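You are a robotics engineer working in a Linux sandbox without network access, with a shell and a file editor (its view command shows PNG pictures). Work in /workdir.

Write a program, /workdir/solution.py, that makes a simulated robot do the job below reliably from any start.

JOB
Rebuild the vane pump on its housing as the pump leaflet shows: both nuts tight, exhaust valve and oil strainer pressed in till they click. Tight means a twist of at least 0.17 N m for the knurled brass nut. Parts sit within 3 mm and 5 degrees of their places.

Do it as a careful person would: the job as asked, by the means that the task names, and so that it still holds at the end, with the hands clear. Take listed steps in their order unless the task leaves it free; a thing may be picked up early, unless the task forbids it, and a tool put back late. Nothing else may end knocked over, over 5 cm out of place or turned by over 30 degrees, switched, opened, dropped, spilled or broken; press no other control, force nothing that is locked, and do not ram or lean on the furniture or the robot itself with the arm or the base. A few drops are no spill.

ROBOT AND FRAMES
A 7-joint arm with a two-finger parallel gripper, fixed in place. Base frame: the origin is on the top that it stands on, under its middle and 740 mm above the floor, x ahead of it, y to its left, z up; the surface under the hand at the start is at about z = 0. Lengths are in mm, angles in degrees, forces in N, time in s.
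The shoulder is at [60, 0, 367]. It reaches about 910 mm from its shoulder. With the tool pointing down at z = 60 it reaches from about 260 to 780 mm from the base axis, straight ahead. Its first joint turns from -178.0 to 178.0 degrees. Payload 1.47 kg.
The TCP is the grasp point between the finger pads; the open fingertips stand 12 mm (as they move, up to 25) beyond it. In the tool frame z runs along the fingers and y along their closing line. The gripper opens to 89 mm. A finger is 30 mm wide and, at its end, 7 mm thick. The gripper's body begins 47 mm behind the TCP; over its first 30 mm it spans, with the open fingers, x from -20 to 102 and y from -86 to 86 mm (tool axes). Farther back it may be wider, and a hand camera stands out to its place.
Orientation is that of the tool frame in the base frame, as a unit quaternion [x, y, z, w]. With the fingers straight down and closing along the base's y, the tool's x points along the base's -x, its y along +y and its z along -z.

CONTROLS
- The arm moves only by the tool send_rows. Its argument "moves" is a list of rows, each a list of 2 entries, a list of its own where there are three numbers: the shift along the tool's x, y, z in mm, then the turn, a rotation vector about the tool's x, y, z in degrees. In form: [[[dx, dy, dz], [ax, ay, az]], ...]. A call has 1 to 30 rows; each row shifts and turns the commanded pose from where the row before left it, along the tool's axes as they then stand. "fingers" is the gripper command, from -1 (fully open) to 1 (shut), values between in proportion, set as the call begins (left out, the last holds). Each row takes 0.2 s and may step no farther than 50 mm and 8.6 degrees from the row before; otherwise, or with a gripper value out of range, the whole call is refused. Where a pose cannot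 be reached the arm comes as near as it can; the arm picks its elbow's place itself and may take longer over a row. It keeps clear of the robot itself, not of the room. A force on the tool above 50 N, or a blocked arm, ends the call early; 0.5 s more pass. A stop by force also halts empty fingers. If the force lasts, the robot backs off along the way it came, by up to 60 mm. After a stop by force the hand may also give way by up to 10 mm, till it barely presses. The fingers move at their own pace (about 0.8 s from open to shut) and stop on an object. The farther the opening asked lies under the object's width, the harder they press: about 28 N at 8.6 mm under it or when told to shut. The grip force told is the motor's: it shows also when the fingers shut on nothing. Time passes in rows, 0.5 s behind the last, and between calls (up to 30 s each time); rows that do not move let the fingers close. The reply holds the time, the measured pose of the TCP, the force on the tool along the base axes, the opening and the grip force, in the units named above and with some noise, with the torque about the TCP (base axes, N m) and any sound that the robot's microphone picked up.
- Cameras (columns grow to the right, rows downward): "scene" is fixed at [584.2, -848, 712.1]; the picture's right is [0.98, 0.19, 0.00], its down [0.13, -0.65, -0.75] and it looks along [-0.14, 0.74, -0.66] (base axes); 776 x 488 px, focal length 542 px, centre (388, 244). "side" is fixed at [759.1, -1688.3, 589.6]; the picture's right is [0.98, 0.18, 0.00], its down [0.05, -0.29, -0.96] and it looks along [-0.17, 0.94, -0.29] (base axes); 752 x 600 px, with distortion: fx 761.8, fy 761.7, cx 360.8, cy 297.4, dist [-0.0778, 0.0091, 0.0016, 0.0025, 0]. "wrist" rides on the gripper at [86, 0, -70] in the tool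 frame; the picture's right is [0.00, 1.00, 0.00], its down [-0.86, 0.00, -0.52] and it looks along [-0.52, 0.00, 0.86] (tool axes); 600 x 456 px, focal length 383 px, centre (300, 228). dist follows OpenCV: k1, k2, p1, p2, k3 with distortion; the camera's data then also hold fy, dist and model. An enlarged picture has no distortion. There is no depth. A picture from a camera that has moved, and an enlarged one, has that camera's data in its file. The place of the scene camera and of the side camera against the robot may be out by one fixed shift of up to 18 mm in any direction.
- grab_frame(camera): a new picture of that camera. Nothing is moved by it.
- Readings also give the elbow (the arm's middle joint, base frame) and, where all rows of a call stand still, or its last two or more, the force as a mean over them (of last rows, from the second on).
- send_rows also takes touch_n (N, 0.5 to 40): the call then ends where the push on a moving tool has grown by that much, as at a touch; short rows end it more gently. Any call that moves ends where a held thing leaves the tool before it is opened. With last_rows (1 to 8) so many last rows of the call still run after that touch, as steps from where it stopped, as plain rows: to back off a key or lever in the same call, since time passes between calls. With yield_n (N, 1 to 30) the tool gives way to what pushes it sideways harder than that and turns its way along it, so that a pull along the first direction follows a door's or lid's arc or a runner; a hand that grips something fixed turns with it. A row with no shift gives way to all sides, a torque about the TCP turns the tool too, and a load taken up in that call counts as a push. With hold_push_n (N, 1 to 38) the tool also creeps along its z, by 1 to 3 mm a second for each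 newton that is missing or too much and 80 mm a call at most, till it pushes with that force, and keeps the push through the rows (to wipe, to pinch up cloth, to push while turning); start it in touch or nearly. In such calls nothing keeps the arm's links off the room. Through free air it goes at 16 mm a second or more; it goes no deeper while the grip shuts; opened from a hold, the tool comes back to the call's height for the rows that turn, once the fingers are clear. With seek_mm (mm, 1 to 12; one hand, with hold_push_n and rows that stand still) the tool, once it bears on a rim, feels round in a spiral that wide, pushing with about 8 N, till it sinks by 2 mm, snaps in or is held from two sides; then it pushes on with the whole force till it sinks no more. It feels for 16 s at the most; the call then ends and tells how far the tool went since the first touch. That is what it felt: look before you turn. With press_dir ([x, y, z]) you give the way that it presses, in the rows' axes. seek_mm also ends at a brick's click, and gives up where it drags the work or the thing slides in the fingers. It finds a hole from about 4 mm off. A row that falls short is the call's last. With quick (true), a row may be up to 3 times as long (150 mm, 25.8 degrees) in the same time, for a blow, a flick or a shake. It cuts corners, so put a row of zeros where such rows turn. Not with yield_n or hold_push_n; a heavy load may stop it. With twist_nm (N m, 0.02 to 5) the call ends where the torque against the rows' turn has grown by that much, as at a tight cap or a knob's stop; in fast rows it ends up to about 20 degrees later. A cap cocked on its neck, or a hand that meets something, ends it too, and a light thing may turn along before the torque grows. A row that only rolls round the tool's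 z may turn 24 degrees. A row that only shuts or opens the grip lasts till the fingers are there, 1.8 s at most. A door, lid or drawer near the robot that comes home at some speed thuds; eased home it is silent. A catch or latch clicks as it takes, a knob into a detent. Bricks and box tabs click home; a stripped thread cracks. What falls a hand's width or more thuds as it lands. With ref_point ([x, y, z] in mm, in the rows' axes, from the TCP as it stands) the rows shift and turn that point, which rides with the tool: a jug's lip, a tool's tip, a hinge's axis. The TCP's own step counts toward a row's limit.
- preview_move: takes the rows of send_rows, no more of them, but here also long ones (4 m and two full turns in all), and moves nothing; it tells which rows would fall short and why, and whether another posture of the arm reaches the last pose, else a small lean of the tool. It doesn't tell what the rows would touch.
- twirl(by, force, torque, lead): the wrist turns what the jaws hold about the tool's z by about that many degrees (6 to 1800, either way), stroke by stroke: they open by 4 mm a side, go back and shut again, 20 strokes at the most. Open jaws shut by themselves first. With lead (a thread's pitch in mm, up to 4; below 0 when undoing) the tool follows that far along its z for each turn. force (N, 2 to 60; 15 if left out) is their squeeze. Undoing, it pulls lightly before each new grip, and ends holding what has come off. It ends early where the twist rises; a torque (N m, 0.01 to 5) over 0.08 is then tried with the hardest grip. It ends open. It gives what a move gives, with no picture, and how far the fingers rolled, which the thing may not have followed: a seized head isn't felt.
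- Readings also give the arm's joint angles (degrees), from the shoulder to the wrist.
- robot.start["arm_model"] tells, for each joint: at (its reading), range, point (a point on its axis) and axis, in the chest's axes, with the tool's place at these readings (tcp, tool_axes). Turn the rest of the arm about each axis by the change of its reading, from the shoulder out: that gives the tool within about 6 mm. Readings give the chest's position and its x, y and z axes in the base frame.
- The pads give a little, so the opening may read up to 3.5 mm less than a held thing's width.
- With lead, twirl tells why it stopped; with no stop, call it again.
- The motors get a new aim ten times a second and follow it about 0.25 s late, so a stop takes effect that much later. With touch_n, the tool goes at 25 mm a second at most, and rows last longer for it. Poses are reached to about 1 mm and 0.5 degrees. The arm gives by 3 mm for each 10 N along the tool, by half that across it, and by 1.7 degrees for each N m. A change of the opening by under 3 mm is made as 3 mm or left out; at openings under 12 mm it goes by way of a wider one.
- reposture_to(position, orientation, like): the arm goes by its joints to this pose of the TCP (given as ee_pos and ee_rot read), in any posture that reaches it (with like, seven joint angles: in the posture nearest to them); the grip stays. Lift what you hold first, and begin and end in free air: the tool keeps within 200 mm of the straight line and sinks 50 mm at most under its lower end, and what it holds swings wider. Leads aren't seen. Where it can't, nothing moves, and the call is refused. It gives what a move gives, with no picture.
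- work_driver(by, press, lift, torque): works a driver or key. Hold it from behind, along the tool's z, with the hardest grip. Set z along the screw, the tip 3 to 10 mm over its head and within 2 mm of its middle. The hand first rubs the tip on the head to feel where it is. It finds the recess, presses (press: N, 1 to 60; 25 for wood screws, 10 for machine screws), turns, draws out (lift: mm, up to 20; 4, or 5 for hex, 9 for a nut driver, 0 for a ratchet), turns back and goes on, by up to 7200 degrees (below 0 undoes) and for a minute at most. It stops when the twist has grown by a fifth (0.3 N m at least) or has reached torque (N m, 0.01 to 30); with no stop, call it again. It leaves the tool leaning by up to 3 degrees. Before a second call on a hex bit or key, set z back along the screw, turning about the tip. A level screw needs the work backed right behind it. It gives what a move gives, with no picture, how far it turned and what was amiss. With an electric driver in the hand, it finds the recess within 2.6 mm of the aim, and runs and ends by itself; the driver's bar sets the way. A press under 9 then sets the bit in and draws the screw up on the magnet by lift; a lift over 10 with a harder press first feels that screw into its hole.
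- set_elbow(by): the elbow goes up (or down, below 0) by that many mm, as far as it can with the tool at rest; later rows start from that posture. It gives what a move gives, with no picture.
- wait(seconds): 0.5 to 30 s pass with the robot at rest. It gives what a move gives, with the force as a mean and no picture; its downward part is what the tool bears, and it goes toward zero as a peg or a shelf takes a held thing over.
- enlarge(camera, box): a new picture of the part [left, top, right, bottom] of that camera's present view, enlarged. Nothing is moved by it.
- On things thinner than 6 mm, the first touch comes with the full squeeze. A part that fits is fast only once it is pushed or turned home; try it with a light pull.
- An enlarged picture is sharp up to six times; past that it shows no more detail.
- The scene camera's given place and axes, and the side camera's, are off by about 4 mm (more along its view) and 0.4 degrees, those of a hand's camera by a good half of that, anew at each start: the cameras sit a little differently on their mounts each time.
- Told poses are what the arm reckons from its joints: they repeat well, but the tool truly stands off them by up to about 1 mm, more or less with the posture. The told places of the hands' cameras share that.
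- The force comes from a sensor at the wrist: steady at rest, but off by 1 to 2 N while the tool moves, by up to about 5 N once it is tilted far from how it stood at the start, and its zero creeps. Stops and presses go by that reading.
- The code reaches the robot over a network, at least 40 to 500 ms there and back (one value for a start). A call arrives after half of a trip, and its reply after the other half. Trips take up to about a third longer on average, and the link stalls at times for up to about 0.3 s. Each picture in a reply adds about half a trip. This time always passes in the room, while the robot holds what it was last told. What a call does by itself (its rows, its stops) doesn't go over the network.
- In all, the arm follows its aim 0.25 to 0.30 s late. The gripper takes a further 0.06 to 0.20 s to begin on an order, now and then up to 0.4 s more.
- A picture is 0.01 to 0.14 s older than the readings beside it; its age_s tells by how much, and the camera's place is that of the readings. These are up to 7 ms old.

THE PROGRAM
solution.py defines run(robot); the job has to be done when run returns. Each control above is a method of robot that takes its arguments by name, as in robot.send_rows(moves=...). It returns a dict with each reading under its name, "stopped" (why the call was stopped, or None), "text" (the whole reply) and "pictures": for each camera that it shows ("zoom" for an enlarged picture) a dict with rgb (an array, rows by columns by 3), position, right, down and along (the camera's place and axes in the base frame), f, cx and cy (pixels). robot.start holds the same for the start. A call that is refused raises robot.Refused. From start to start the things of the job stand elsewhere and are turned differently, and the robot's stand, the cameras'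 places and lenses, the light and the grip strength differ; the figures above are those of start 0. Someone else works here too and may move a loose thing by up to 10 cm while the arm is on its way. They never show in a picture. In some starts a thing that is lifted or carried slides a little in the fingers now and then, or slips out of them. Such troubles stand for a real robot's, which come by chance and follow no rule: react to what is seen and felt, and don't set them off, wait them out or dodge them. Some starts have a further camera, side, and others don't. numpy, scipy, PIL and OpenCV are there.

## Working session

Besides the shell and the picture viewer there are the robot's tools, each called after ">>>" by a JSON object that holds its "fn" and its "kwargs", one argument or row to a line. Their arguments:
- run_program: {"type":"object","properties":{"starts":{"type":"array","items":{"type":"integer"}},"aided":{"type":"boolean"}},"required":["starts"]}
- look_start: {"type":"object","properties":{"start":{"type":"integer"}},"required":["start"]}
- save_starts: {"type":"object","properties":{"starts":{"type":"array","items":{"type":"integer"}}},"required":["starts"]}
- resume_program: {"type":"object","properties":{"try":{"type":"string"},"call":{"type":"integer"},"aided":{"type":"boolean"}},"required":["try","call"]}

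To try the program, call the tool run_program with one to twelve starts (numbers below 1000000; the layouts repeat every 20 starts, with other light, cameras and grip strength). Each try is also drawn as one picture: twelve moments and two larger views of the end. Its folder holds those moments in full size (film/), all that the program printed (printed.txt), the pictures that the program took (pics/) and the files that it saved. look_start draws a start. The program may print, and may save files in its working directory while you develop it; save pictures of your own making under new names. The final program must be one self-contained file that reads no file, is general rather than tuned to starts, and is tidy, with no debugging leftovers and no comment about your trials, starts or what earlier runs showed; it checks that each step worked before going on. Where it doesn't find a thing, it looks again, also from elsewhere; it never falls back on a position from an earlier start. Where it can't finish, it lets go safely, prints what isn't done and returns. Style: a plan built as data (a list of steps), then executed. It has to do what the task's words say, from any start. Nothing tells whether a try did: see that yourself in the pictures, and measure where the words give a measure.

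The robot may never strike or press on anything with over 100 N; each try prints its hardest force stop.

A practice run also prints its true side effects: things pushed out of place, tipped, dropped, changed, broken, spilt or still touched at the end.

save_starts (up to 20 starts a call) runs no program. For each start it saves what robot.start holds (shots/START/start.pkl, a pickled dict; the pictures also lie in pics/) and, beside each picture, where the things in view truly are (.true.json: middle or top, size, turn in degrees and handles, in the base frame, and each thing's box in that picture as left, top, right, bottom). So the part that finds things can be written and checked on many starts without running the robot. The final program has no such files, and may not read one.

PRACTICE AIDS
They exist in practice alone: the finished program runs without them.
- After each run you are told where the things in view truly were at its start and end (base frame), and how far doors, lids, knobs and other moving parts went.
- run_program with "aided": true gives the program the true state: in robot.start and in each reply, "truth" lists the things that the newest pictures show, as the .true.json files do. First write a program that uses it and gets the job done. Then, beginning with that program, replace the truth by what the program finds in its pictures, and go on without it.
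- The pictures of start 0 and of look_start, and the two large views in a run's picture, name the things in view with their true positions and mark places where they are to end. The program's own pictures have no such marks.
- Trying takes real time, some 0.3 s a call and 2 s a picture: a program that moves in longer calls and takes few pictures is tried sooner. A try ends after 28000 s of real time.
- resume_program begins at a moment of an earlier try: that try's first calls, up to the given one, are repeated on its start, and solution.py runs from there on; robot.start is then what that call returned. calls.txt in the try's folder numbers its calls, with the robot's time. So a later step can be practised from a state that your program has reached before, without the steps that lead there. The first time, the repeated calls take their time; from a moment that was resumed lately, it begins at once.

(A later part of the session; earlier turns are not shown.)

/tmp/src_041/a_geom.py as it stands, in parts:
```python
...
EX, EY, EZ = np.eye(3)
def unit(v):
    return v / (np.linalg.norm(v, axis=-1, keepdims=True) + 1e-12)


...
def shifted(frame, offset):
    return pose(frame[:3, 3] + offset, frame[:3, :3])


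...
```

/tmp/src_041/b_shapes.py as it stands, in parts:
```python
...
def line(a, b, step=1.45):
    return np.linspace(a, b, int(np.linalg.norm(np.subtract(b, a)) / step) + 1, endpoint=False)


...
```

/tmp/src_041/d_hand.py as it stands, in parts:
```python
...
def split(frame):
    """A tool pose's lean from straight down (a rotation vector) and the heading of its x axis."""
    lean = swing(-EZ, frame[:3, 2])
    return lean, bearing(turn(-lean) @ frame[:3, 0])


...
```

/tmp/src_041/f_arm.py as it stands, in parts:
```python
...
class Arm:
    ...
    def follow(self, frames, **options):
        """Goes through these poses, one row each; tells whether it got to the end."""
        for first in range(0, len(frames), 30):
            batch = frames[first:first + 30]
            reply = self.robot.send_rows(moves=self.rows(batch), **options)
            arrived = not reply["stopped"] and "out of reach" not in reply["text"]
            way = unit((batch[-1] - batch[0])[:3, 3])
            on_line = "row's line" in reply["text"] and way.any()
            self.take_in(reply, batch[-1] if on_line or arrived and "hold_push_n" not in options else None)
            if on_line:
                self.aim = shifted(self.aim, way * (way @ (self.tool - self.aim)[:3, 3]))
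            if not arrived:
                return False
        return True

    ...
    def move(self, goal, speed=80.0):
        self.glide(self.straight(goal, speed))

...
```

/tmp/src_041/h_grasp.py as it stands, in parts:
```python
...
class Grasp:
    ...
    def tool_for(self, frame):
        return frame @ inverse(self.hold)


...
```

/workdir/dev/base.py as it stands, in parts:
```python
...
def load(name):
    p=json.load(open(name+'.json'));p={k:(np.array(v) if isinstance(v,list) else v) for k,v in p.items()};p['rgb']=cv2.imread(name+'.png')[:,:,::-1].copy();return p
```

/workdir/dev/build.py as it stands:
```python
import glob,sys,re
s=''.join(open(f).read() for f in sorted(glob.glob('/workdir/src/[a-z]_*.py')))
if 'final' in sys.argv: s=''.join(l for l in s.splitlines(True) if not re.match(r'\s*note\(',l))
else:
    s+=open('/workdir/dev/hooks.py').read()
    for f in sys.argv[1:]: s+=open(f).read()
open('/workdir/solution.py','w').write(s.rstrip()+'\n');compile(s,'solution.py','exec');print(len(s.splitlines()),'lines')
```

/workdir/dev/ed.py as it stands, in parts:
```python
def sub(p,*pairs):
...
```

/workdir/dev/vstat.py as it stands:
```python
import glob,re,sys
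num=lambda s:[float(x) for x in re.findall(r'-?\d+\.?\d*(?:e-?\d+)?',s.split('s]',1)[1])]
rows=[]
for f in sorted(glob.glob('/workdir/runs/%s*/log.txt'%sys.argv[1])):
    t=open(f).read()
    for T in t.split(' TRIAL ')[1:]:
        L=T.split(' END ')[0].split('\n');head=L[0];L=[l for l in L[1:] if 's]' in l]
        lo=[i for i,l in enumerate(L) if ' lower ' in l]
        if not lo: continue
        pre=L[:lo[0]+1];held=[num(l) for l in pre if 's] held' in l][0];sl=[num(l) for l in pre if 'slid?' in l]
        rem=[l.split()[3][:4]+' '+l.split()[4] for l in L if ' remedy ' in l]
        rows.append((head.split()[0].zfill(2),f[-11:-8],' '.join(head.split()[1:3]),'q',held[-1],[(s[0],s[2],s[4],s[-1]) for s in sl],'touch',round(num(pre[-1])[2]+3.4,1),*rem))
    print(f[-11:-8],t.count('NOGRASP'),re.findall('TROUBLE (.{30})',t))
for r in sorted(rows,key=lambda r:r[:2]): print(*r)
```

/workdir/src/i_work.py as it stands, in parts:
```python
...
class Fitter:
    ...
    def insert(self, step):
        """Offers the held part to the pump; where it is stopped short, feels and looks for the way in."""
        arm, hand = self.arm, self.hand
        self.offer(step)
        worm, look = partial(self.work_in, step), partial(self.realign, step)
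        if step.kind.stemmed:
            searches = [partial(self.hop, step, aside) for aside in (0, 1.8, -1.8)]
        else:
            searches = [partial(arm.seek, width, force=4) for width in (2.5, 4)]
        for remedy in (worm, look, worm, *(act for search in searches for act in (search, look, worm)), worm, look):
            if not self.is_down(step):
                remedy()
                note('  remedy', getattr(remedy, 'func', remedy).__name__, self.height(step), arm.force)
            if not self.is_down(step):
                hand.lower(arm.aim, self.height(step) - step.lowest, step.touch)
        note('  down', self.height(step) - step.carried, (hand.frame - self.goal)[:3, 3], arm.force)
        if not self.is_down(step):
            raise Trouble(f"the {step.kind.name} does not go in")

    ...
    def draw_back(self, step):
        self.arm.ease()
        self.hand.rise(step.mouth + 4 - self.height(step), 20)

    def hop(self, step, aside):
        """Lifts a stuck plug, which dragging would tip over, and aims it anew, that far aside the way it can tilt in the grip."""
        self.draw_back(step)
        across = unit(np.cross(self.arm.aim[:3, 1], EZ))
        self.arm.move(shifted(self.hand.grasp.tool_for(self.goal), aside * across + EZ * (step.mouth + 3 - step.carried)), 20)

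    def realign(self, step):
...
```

```bash
cd /workdir; cat > /tmp/t_aim.py <<'E'
import glob,re,numpy as np
np.set_printoptions(precision=1,suppress=True)
vec=lambda s:[np.array(v.replace(',',' ').split(),float) for v in re.findall(r'\[([-\d., e]+)\]',s)]
for d in sorted(glob.glob('runs/043_*')):
    R={}
    for l in open(d+'/rcalls.txt'):
        m=re.match(r'(\d+) send_rows (\{.*?\}) (.*)',l)
        if m: R[int(m[1])]=(m[2],vec(m[3]),'TOUCH' in l)
    t=open(d+'/log.txt').read()
    for T in t.split(' TRIAL ')[1:]:
        if ' END ' not in T: continue
        L=T.split(' END ')[0].split('\n')
        W=[l for l in L if '  worm' in l]
        if sum('remedy' in l for l in L)!=1: continue
        n=int(W[-1][1:].split()[0]);tl,aim,f=vec(W[-1].split('s]')[1])
        start=R[n][1][0]-tl
        k=n+1
        while k in R and (np.linalg.norm(R[k][1][1])>1.5 or R[k][1][0][2]<R[n][1][0][2]+3): k+=1
        if k not in R: continue
        print(d[-3:],len(W),'end of worm: tool',tl,'aim',aim,'F',f,'| free after',k-n,'calls',[R[j][2] for j in range(n+1,k+1)],(R[k][1][0]-start))
E
python3 /tmp/t_aim.py
```

```text
131 6 end of worm: tool [-0.2 -0.2 -1.7] aim [-1.5 -0.7 -6. ] F [-0.4 -0.5  8. ] | free after 2 calls [False, False] [-1.5 -1.5  3. ]
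131 6 end of worm: tool [ 0.2  0.2 -2. ] aim [-0.5 -0.5 -6. ] F [-1.1 -0.7  9. ] | free after 2 calls [False, False] [-0.9 -0.5  3.6]
131 3 end of worm: tool [ 0.1 -0.3 -1.8] aim [-0.4 -0.8 -3. ] F [-0.6 -0.5  3.5] | free after 2 calls [True, False] [ 0.1 -0.1  3.1]
136 5 end of worm: tool [ 0.2  0.  -1.6] aim [-0.5 -0.  -5. ] F [-2.6  0.4 10.7] | free after 2 calls [False, False] [-0.9  0.1  3. ]
136 6 end of worm: tool [ 0.  -0.1 -1.6] aim [-1.8  0.5 -6. ] F [-1.  -0.2 10.1] | free after 2 calls [False, False] [-1.7 -0.3  2.2]
139 5 end of worm: tool [ 0.   0.2 -1.6] aim [-1.7  0.3 -5. ] F [-1.6  1.6  9.5] | free after 2 calls [False, False] [-1.5  1.2  2.7]
139 5 end of worm: tool [ 0.1  0.  -1.7] aim [-0.4  0.1 -5. ] F [-1.5  1.6 12. ] | free after 2 calls [False, False] [-0.4  0.5  3.3]
139 6 end of worm: tool [ 0.1  0.  -1.7] aim [-0.6  1.3 -6. ] F [-1.2  2.1 12. ] | free after 2 calls [False, False] [-1.9  1.4  3. ]
139 4 end of worm: tool [ 0.2 -0.2 -1.8] aim [ 0.1 -0.3 -4. ] F [-0.3  0.8  6.5] | free after 2 calls [False, False] [-0.3  0.2  3.6]
145 5 end of worm: tool [ 0.   0.4 -2. ] aim [-0.8  0.1 -5. ] F [-2.5  0.5 10.3] | free after 2 calls [False, False] [-1.4  0.2  4.1]
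145 5 end of worm: tool [-0.2  0.7 -1.6] aim [-0.6  0.6 -5. ] F [-1.8 -0.2  8.6] | free after 2 calls [False, False] [-1.4  0.5  2.9]
145 6 end of worm: tool [ 0.2  0.2 -1.7] aim [-1.1 -0.1 -6. ] F [-2.6  0.5 11.9] | free after 2 calls [False, False] [-1.7  0.1  3.3]
146 4 end of worm: tool [-0.3  0.  -1.7] aim [-0.8 -0.3 -4. ] F [-1.  -0.9  7.8] | free after 2 calls [False, False] [-0.6 -0.6  3.5]
146 6 end of worm: tool [ 0.1  0.  -1.6] aim [-0.6 -1.  -6. ] F [-1.6 -2.3 12.1] | free after 2 calls [False, False] [-1.2 -1.5  2. ]
146 5 end of worm: tool [-0.1 -0.1 -1.5] aim [-0.7 -1.  -5. ] F [-1.1 -1.7  9.4] | free after 2 calls [False, False] [-1.  -0.9  2.4]
149 4 end of worm: tool [ 0.  -0.2 -1.7] aim [-0.8 -0.1 -4. ] F [-1.4  0.5  7.4] | free after 2 calls [False, False] [-0.9 -0.3  3. ]
149 4 end of worm: tool [ 0.2 -0.3 -1.7] aim [ 0.1  0.5 -4. ] F [-0.5  0.8  6.9] | free after 2 calls [False, False] [-1.   0.4  3. ]
149 5 end of worm: tool [ 0.2  0.  -1.7] aim [-1.7 -0.1 -5. ] F [-2.1  0.7  9.6] | free after 2 calls [False, False] [-1.8  0.4  3.1]
149 4 end of worm: tool [-0.1  0.1 -1.6] aim [-1.9 -0.1 -4. ] F [-0.8  0.8  7.1] | free after 2 calls [False, False] [-0.8 -0.2  3.5]
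```

```bash
cd /workdir; python3 - <<'E'
exec(open('/workdir/dev/ed.py').read())
sub('f_arm.py',
('''        """Goes through these poses, one row each; tells whether it got to the end."""
''','''        """Goes through these poses, one row each; tells whether it got to the end.

        A touch leaves the commanded pose on the rows' line, unless the arm was already bent by a load.
        """
'''),
("""            batch = frames[first:first + 30]
""","""            batch, bent = frames[first:first + 30], np.linalg.norm(self.force) > 3
"""),
("""            on_line = "row's line" in reply["text"] and way.any()
""","""            on_line = "row's line" in reply["text"] and way.any() and not bent
"""))
sub('i_work.py',
("""[partial(self.hop, step, aside) for aside in (0, 1.8, -1.8)]""","""[partial(self.hop, step, *aside) for aside in ((0, 0), (2, 0), (-2, 0), (0, 1.6), (0, -1.6))]"""),
('''    def hop(self, step, aside):
        """Lifts a stuck plug, which dragging would tip over, and aims it anew, that far aside the way it can tilt in the grip."""
        self.draw_back(step)
        across = unit(np.cross(self.arm.aim[:3, 1], EZ))
        self.arm.move(shifted(self.hand.grasp.tool_for(self.goal), aside * across + EZ * (step.mouth + 3 - step.carried)), 20)
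''','''    def hop(self, step, across, along):
        """Lifts a stuck plug, which dragging would tip over, and aims it anew, that far across and along the closing line."""
        self.draw_back(step)
        tool = self.hand.grasp.tool_for(self.goal)
        aside = across * np.cross(tool[:3, 1], EZ) + along * tool[:3, 1]
        self.arm.move(shifted(tool, aside + EZ * (step.mouth + 3 - step.carried)), 20)
'''))
E
sed -i 's/^TRIALS=.*/TRIALS=((-2,0),(2,0),(0,-1.3),(-2.8,0),(2.8,0),(-1.4,-1))/' dev/valvetest2.py
python3 dev/build.py dev/valvetest2.py
```

```text
2640 lines
```

>>> {"fn": "run_program", "kwargs": {
  "starts": [149,146,131,136]
}}

```text
start 149: the program ran to its end; ended at 1152 s after 746 calls; force stops 0; side effects: none; picture: runs/044_start149/film.png
truly, at the start (base frame, mm): orange shaft seal middle [518.0, -245.0, 23.0], turned -43.0 degrees; tall slotted rotor middle [277.0, 128.0, 13.0], turned -137.0 degrees; tall stator ring middle [226.0, -38.0, 13.0], turned -36.0 degrees; tall brown vane middle [547.0, -193.0, 25.0], turned 47.0 degrees; tall brown vane middle [576.0, -220.0, 25.0], turned 47.0 degrees; short slotted rotor middle [370.0, 242.0, 8.0], turned 95.0 degrees; short stator ring middle [449.0, 59.0, 8.0], turned 0.0 degrees; short green vane middle [497.0, -40.0, 8.0], turned -48.0 degrees; short green vane middle [763.0, -129.0, 8.0], turned 177.0 degrees; flat middle plate middle [731.0, -226.0, 15.0], turned -56.0 degrees; black end cover middle [621.0, -82.0, 11.0], turned -38.0 degrees; small steel washer middle [570.0, -293.0, 21.0], turned -43.0 degrees; small steel washer middle [614.0, -334.0, 21.0], turned -43.0 degrees; knurled brass nut middle [303.0, -132.0, 8.0], turned -23.0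 degrees; knurled brass nut middle [567.0, 24.0, 8.0], turned 126.0 degrees; red exhaust valve middle [388.0, -295.0, 8.0], turned -26.0 degrees
truly, at the end (base frame, mm): orange shaft seal middle [518.0, -245.0, 23.0], turned -43.0 degrees; tall slotted rotor middle [277.0, 128.0, 13.0], turned -137.0 degrees; tall stator ring middle [433.0, -75.0, 47.0], turned -45.0 degrees; tall brown vane middle [547.0, -193.0, 25.0], turned 47.0 degrees; tall brown vane middle [576.0, -220.0, 25.0], turned 47.0 degrees; short slotted rotor middle [370.0, 242.0, 8.0], turned 95.0 degrees; short stator ring middle [434.0, -75.0, 74.0], turned -45.0 degrees; short green vane middle [497.0, -40.0, 8.0], turned -48.0 degrees; short green vane middle [763.0, -129.0, 8.0], turned 177.0 degrees; flat middle plate middle [434.0, -75.0, 63.0], turned -45.0 degrees; black end cover middle [434.0, -75.0, 93.0], turned -44.0 degrees; small steel washer middle [570.0, -293.0, 21.0], turned -43.0 degrees; small steel washer middle [614.0, -334.0, 21.0], turned -43.0 degrees; knurled brass nut middle [303.0, -132.0, 8.0], turned -23.0 degrees; knurled brass nut middle [567.0, 24.0, 8.0], turned 126.0 degrees; red exhaust valve middle [397.0, -254.0, 12.0], turned -144.0 degrees

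start 146: the program ran to its end; ended at 1077 s after 606 calls; force stops 0; side effects: none; picture: runs/044_start146/film.png
truly, at the start (base frame, mm): orange shaft seal middle [442.0, 197.0, 23.0], turned 0.0 degrees; tall slotted rotor middle [58.0, 336.0, 13.0], turned -6.0 degrees; tall stator ring middle [183.0, 155.0, 13.0], turned -104.0 degrees; tall brown vane middle [428.0, 255.0, 25.0], turned 90.0 degrees; tall brown vane middle [468.0, 255.0, 25.0], turned 90.0 degrees; short slotted rotor middle [52.0, 253.0, 8.0], turned 134.0 degrees; short stator ring middle [173.0, 336.0, 8.0], turned 91.0 degrees; short green vane middle [315.0, 366.0, 8.0], turned -112.0 degrees; short green vane middle [336.0, 120.0, 8.0], turned 158.0 degrees; flat middle plate middle [636.0, 441.0, 15.0], turned -8.0 degrees; black end cover middle [482.0, 344.0, 11.0], turned 4.0 degrees; small steel washer middle [512.0, 197.0, 21.0], turned 0.0 degrees; small steel washer middle [572.0, 196.0, 21.0], turned 0.0 degrees; knurled brass nut middle [399.0, 100.0, 8.0], turned -58.0 degrees; knurled brass nut middle [383.0, 364.0, 8.0], turned 38.0 degrees; red exhaust valve middle [579.0, 130.0, 8.0], turned -73.0 degrees
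truly, at the end (base frame, mm): orange shaft seal middle [442.0, 197.0, 23.0], turned 0.0 degrees; tall slotted rotor middle [58.0, 336.0, 13.0], turned -6.0 degrees; tall stator ring middle [311.0, 254.0, 47.0], turned 0.0 degrees; tall brown vane middle [428.0, 255.0, 25.0], turned 90.0 degrees; tall brown vane middle [468.0, 255.0, 25.0], turned 90.0 degrees; short slotted rotor middle [52.0, 253.0, 8.0], turned 134.0 degrees; short stator ring middle [311.0, 254.0, 74.0], turned 0.0 degrees; short green vane middle [315.0, 366.0, 8.0], turned -112.0 degrees; short green vane middle [336.0, 120.0, 8.0], turned 158.0 degrees; flat middle plate middle [311.0, 253.0, 63.0], turned 0.0 degrees; black end cover middle [310.0, 253.0, 93.0], turned 0.0 degrees; small steel washer middle [512.0, 197.0, 21.0], turned 0.0 degrees; small steel washer middle [572.0, 196.0, 21.0], turned 0.0 degrees; knurled brass nut middle [399.0, 100.0, 8.0], turned -58.0 degrees; knurled brass nut middle [383.0, 364.0, 8.0], turned 38.0 degrees; red exhaust valve middle [462.0, 364.0, 10.0], turned 144.0 degrees

start 131: the program ran to its end; ended at 1052 s after 669 calls; force stops 0; side effects: none; picture: runs/044_start131/film.png
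truly, at the start (base frame, mm): orange shaft seal middle [556.0, 197.0, 23.0], turned 0.0 degrees; tall slotted rotor middle [179.0, 161.0, 13.0], turned 16.0 degrees; tall stator ring middle [338.0, 106.0, 13.0], turned -94.0 degrees; tall brown vane middle [541.0, 255.0, 25.0], turned 90.0 degrees; tall brown vane middle [581.0, 255.0, 25.0], turned 90.0 degrees; short slotted rotor middle [72.0, 299.0, 8.0], turned 180.0 degrees; short stator ring middle [336.0, 363.0, 8.0], turned 36.0 degrees; short green vane middle [473.0, 102.0, 8.0], turned -53.0 degrees; short green vane middle [664.0, 123.0, 8.0], turned -87.0 degrees; flat middle plate middle [712.0, 390.0, 15.0], turned 15.0 degrees; black end cover middle [558.0, 376.0, 11.0], turned -3.0 degrees; small steel washer middle [626.0, 197.0, 21.0], turned 0.0 degrees; small steel washer middle [686.0, 197.0, 21.0], turned 0.0 degrees; knurled brass nut middle [181.0, 264.0, 8.0], turned 58.0 degrees; knurled brass nut middle [460.0, 371.0, 8.0], turned 75.0 degrees; red exhaust valve middle [517.0, 104.0, 9.0], turned 133.0 degrees
truly, at the end (base frame, mm): orange shaft seal middle [556.0, 197.0, 23.0], turned 0.0 degrees; tall slotted rotor middle [179.0, 161.0, 13.0], turned 16.0 degrees; tall stator ring middle [410.0, 254.0, 47.0], turned 0.0 degrees; tall brown vane middle [541.0, 255.0, 25.0], turned 90.0 degrees; tall brown vane middle [581.0, 255.0, 25.0], turned 90.0 degrees; short slotted rotor middle [72.0, 299.0, 8.0], turned 180.0 degrees; short stator ring middle [410.0, 254.0, 74.0], turned 0.0 degrees; short green vane middle [473.0, 102.0, 8.0], turned -53.0 degrees; short green vane middle [664.0, 123.0, 8.0], turned -87.0 degrees; flat middle plate middle [411.0, 254.0, 63.0],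 turned 0.0 degrees; black end cover middle [410.0, 253.0, 93.0], turned 0.0 degrees; small steel washer middle [626.0, 197.0, 21.0], turned 0.0 degrees; small steel washer middle [686.0, 197.0, 21.0], turned 0.0 degrees; knurled brass nut middle [181.0, 264.0, 8.0], turned 58.0 degrees; knurled brass nut middle [460.0, 371.0, 8.0], turned 75.0 degrees; red exhaust valve middle [565.0, 91.0, 12.0], turned 168.0 degrees

start 136: the program ran to its end; ended at 915 s after 504 calls; force stops 0; side effects: none; picture: runs/044_start136/film.png
truly, at the start (base frame, mm): orange shaft seal middle [509.0, -233.0, 23.0], turned -44.0 degrees; tall slotted rotor middle [169.0, 107.0, 13.0], turned -124.0 degrees; tall stator ring middle [240.0, 7.0, 13.0], turned 141.0 degrees; tall brown vane middle [539.0, -181.0, 25.0], turned 46.0 degrees; tall brown vane middle [568.0, -209.0, 25.0], turned 46.0 degrees; short slotted rotor middle [346.0, 335.0, 8.0], turned 12.0 degrees; short stator ring middle [319.0, 122.0, 8.0], turned 128.0 degrees; short green vane middle [551.0, -43.0, 8.0], turned -47.0 degrees; short green vane middle [493.0, -327.0, 8.0], turned -75.0 degrees; flat middle plate middle [772.0, -225.0, 15.0], turned -49.0 degrees; black end cover middle [634.0, -115.0, 11.0], turned -37.0 degrees; small steel washer middle [560.0, -282.0, 21.0], turned -44.0 degrees; small steel washer middle [603.0, -323.0, 21.0], turned -44.0 degrees; knurled brass nut middle [350.0, 7.0, 8.0], turned 137.0 degrees; knurled brass nut middle [563.0, 6.0, 8.0], turned -147.0 degrees; red exhaust valve middle [304.0, -170.0, 9.0], turned -148.0 degrees
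truly, at the end (base frame, mm): orange shaft seal middle [509.0, -233.0, 23.0], turned -44.0 degrees; tall slotted rotor middle [169.0, 107.0, 13.0], turned -124.0 degrees; tall stator ring middle [434.0, -76.0, 47.0], turned -45.0 degrees; tall brown vane middle [539.0, -181.0, 25.0], turned 46.0 degrees; tall brown vane middle [568.0, -209.0, 25.0], turned 46.0 degrees; short slotted rotor middle [346.0, 335.0, 8.0], turned 12.0 degrees; short stator ring middle [434.0, -75.0, 74.0], turned -45.0 degrees; short green vane middle [551.0, -43.0, 8.0], turned -47.0 degrees; short green vane middle [493.0, -327.0, 8.0], turned -75.0 degrees; flat middle plate middle [434.0, -75.0, 63.0], turned -45.0 degrees; black end cover middle [433.0, -75.0, 93.0], turned -45.0 degrees; small steel washer middle [560.0, -282.0, 21.0], turned -44.0 degrees; small steel washer middle [603.0, -323.0, 21.0], turned -44.0 degrees; knurled brass nut middle [350.0, 7.0, 8.0], turned 137.0 degrees; knurled brass nut middle [563.0, 6.0, 8.0], turned -147.0 degrees; red exhaust valve middle [385.0, -249.0, 10.0], turned 134.0 degrees
```

```bash
cd /workdir; cp /tmp/solution_041.py solution.py; python3 dev/vstat.py 044 | sed -e 's/\[.*\] touch/touch/' | cut -c1-260
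```

```text
131 0 ['the exhaust valve does not go ']
136 0 []
146 0 ['the exhaust valve does not go ']
149 0 ['the exhaust valve does not go ']
+0.0,-1.3 131 -10.3 touch 6.9 work 6.92 real 6.6
+0.0,-1.3 136 -10.3 touch 7.9 work 6.35 real 7.38 work 5.11
+0.0,-1.3 146 2.3 touch 6.9 work 6.76 real 7.0 work 4.71
+0.0,-1.3 149 2.3 touch 6.9 work 7.07 real 7.03 work 7.03 hop 9.63 real 6.92 work 7.12 hop 9.72 real 8.0 work 5.21
+2.0,+0.0 131 -10.3 touch 7.3 work 5.63
+2.0,+0.0 136 -10.3 touch 7.3 work 5.7
+2.0,+0.0 146 2.3 touch 7.0 work 7.15 real 7.17 work 7.19 hop 10.54 real 7.18 work 6.99 hop 10.19 real 7.19 work 6.81 hop 9.96 real 6.49 work 6.62 hop 10.52 real 6.96 work 6.97 hop 10.16 real 6.39 work 6.08 work 6.32 real 6.14
+2.0,+0.0 149 2.3 touch 7.1 work 5.43
+2.8,+0.0 131 -0.0 touch 5.6
+2.8,+0.0 136 -10.3 touch 7.2 work 5.64
+2.8,+0.0 146 2.3 touch 6.9 work 6.91 real 6.93 work 6.83 hop 10.13 real 6.9 work 6.7 hop 9.7 real 6.79 work 6.69 hop 9.49 real 7.79 work 5.19
+2.8,+0.0 149 -0.0 touch 7.0 work 7.06 real 6.87 work 6.67 hop 9.87 real 6.66 work 6.55 hop 10.36 real 6.64 work 6.63 hop 9.93 real 7.36 work 4.86
-1.4,-1.0 131 -0.0 touch 6.4 work 6.22 real 6.24 work 6.24 hop 10.44 real 6.13 work 6.03 hop 10.63 real 6.71 work 4.41
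-1.4,-1.0 136 -10.3 touch 7.2 work 7.23 real 7.35 work 7.27 hop 9.91 real 7.35 work 7.09 hop 10.25 real 7.54 work 4.68
-1.4,-1.0 146 2.3 touch 7.2 work 5.42
-1.4,-1.0 149 -0.0 touch 6.5 work 6.55 real 6.7 work 6.6 hop 9.9 real 6.89 work 6.7 hop 9.8 real 7.76 work 5.07
-2.0,+0.0 131 -10.3 touch 7.1 work 7.01 real 7.2 work 7.31 hop 10.35 real 7.28 work 7.31 hop 10.5 real 6.51 work 4.74
-2.0,+0.0 136 -10.3 touch 6.6 work 6.59 real 6.7 work 6.54 hop 9.65 real 6.64 work 6.48 hop 10.2 real 6.8 work 4.18
-2.0,+0.0 146 2.3 touch 7.1 work 7.07 real 7.12 work 7.02 hop 9.62 real 6.81 work 6.81 hop 10.21 real 7.9 work 5.4
-2.0,+0.0 149 2.3 touch 6.6 work 6.61 real 6.62 work 6.62 hop 9.92 real 6.51 work 6.71 hop 9.91 real 6.53 work 3.73
-2.8,+0.0 131 -10.3 touch 7.1 work 6.78 real 7.02 work 7.32 hop 9.62 real 7.22 work 7.15 hop 10.0 real 7.49 work 7.22 hop 10.12 real 7.6 work 7.52 hop 10.46 real 7.45 work 7.08 hop 10.29 real 7.27 work 7.59 work 7.5 real 7.53
-2.8,+0.0 136 -10.3 touch 7.3 work 7.28 real 7.23 work 7.15 hop 9.72 real 7.23 work 7.15 hop 9.66 real 7.27 work 5.69
-2.8,+0.0 146 10.3 touch 7.2 work 7.06 real 7.13 work 7.14 hop 9.93 real 6.97 work 6.88 hop 9.85 real 7.05 work 5.35
-2.8,+0.0 149 2.3 touch 6.9 work 6.5 real 6.64 work 6.74 hop 9.84 real 6.55 work 6.56 hop 10.05 real 6.63 work 6.73 hop 9.53 real 6.54 work 6.54 hop 10.04 real 6.38 work 6.28 hop 10.28 real 6.26 work 6.26 work 6.16 real 6.23
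```

```bash
cd /workdir; python3 dev/build.py final && python3 dev/lint.py; diff /tmp/solution_041.py solution.py; cp solution.py /tmp/solution_045.py; rm -rf /tmp/src_045; cp -r src /tmp/src_045
```

```text
2533 lines
unused top ['run']
undefined []
unused local edges 153 {'eye'}
longest [(134, 1552), (134, 1803), (135, 1920), (137, 2103), (141, 2274)]
[]
1031c1031,1034
<         """Goes through these poses, one row each; tells whether it got to the end."""
---
>         """Goes through these poses, one row each; tells whether it got to the end.
> 
>         A touch leaves the commanded pose on the rows' line, unless the arm was already bent by a load.
>         """
1033c1036
<             batch = frames[first:first + 30]
---
>             batch, bent = frames[first:first + 30], np.linalg.norm(self.force) > 3
1037c1040
<             on_line = "row's line" in reply["text"] and way.any()
---
>             on_line = "row's line" in reply["text"] and way.any() and not bent
2303,2304c2306,2311
<         worm, seek, look = partial(self.work_in, step), partial(arm.seek, force=4), partial(self.realign, step)
<         for remedy in (worm, look, worm, partial(seek, 2.5), look, worm, partial(seek, 4), look, worm, worm, look):
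---
>         worm, look = partial(self.work_in, step), partial(self.realign, step)
>         if step.kind.stemmed:
>             searches = [partial(self.hop, step, *aside) for aside in ((0, 0), (2, 0), (-2, 0), (0, 1.6), (0, -1.6))]
>         else:
>             searches = [partial(arm.seek, width, force=4) for width in (2.5, 4)]
>         for remedy in (worm, look, worm, *(act for search in searches for act in (search, look, worm)), worm, look):
2325a2333,2339
> 
>     def hop(self, step, across, along):
>         """Lifts a stuck plug, which dragging would tip over, and aims it anew, that far across and along the closing line."""
>         self.draw_back(step)
>         tool = self.hand.grasp.tool_for(self.goal)
>         aside = across * np.cross(tool[:3, 1], EZ) + along * tool[:3, 1]
>         self.arm.move(shifted(tool, aside + EZ * (step.mouth + 3 - step.carried)), 20)
```

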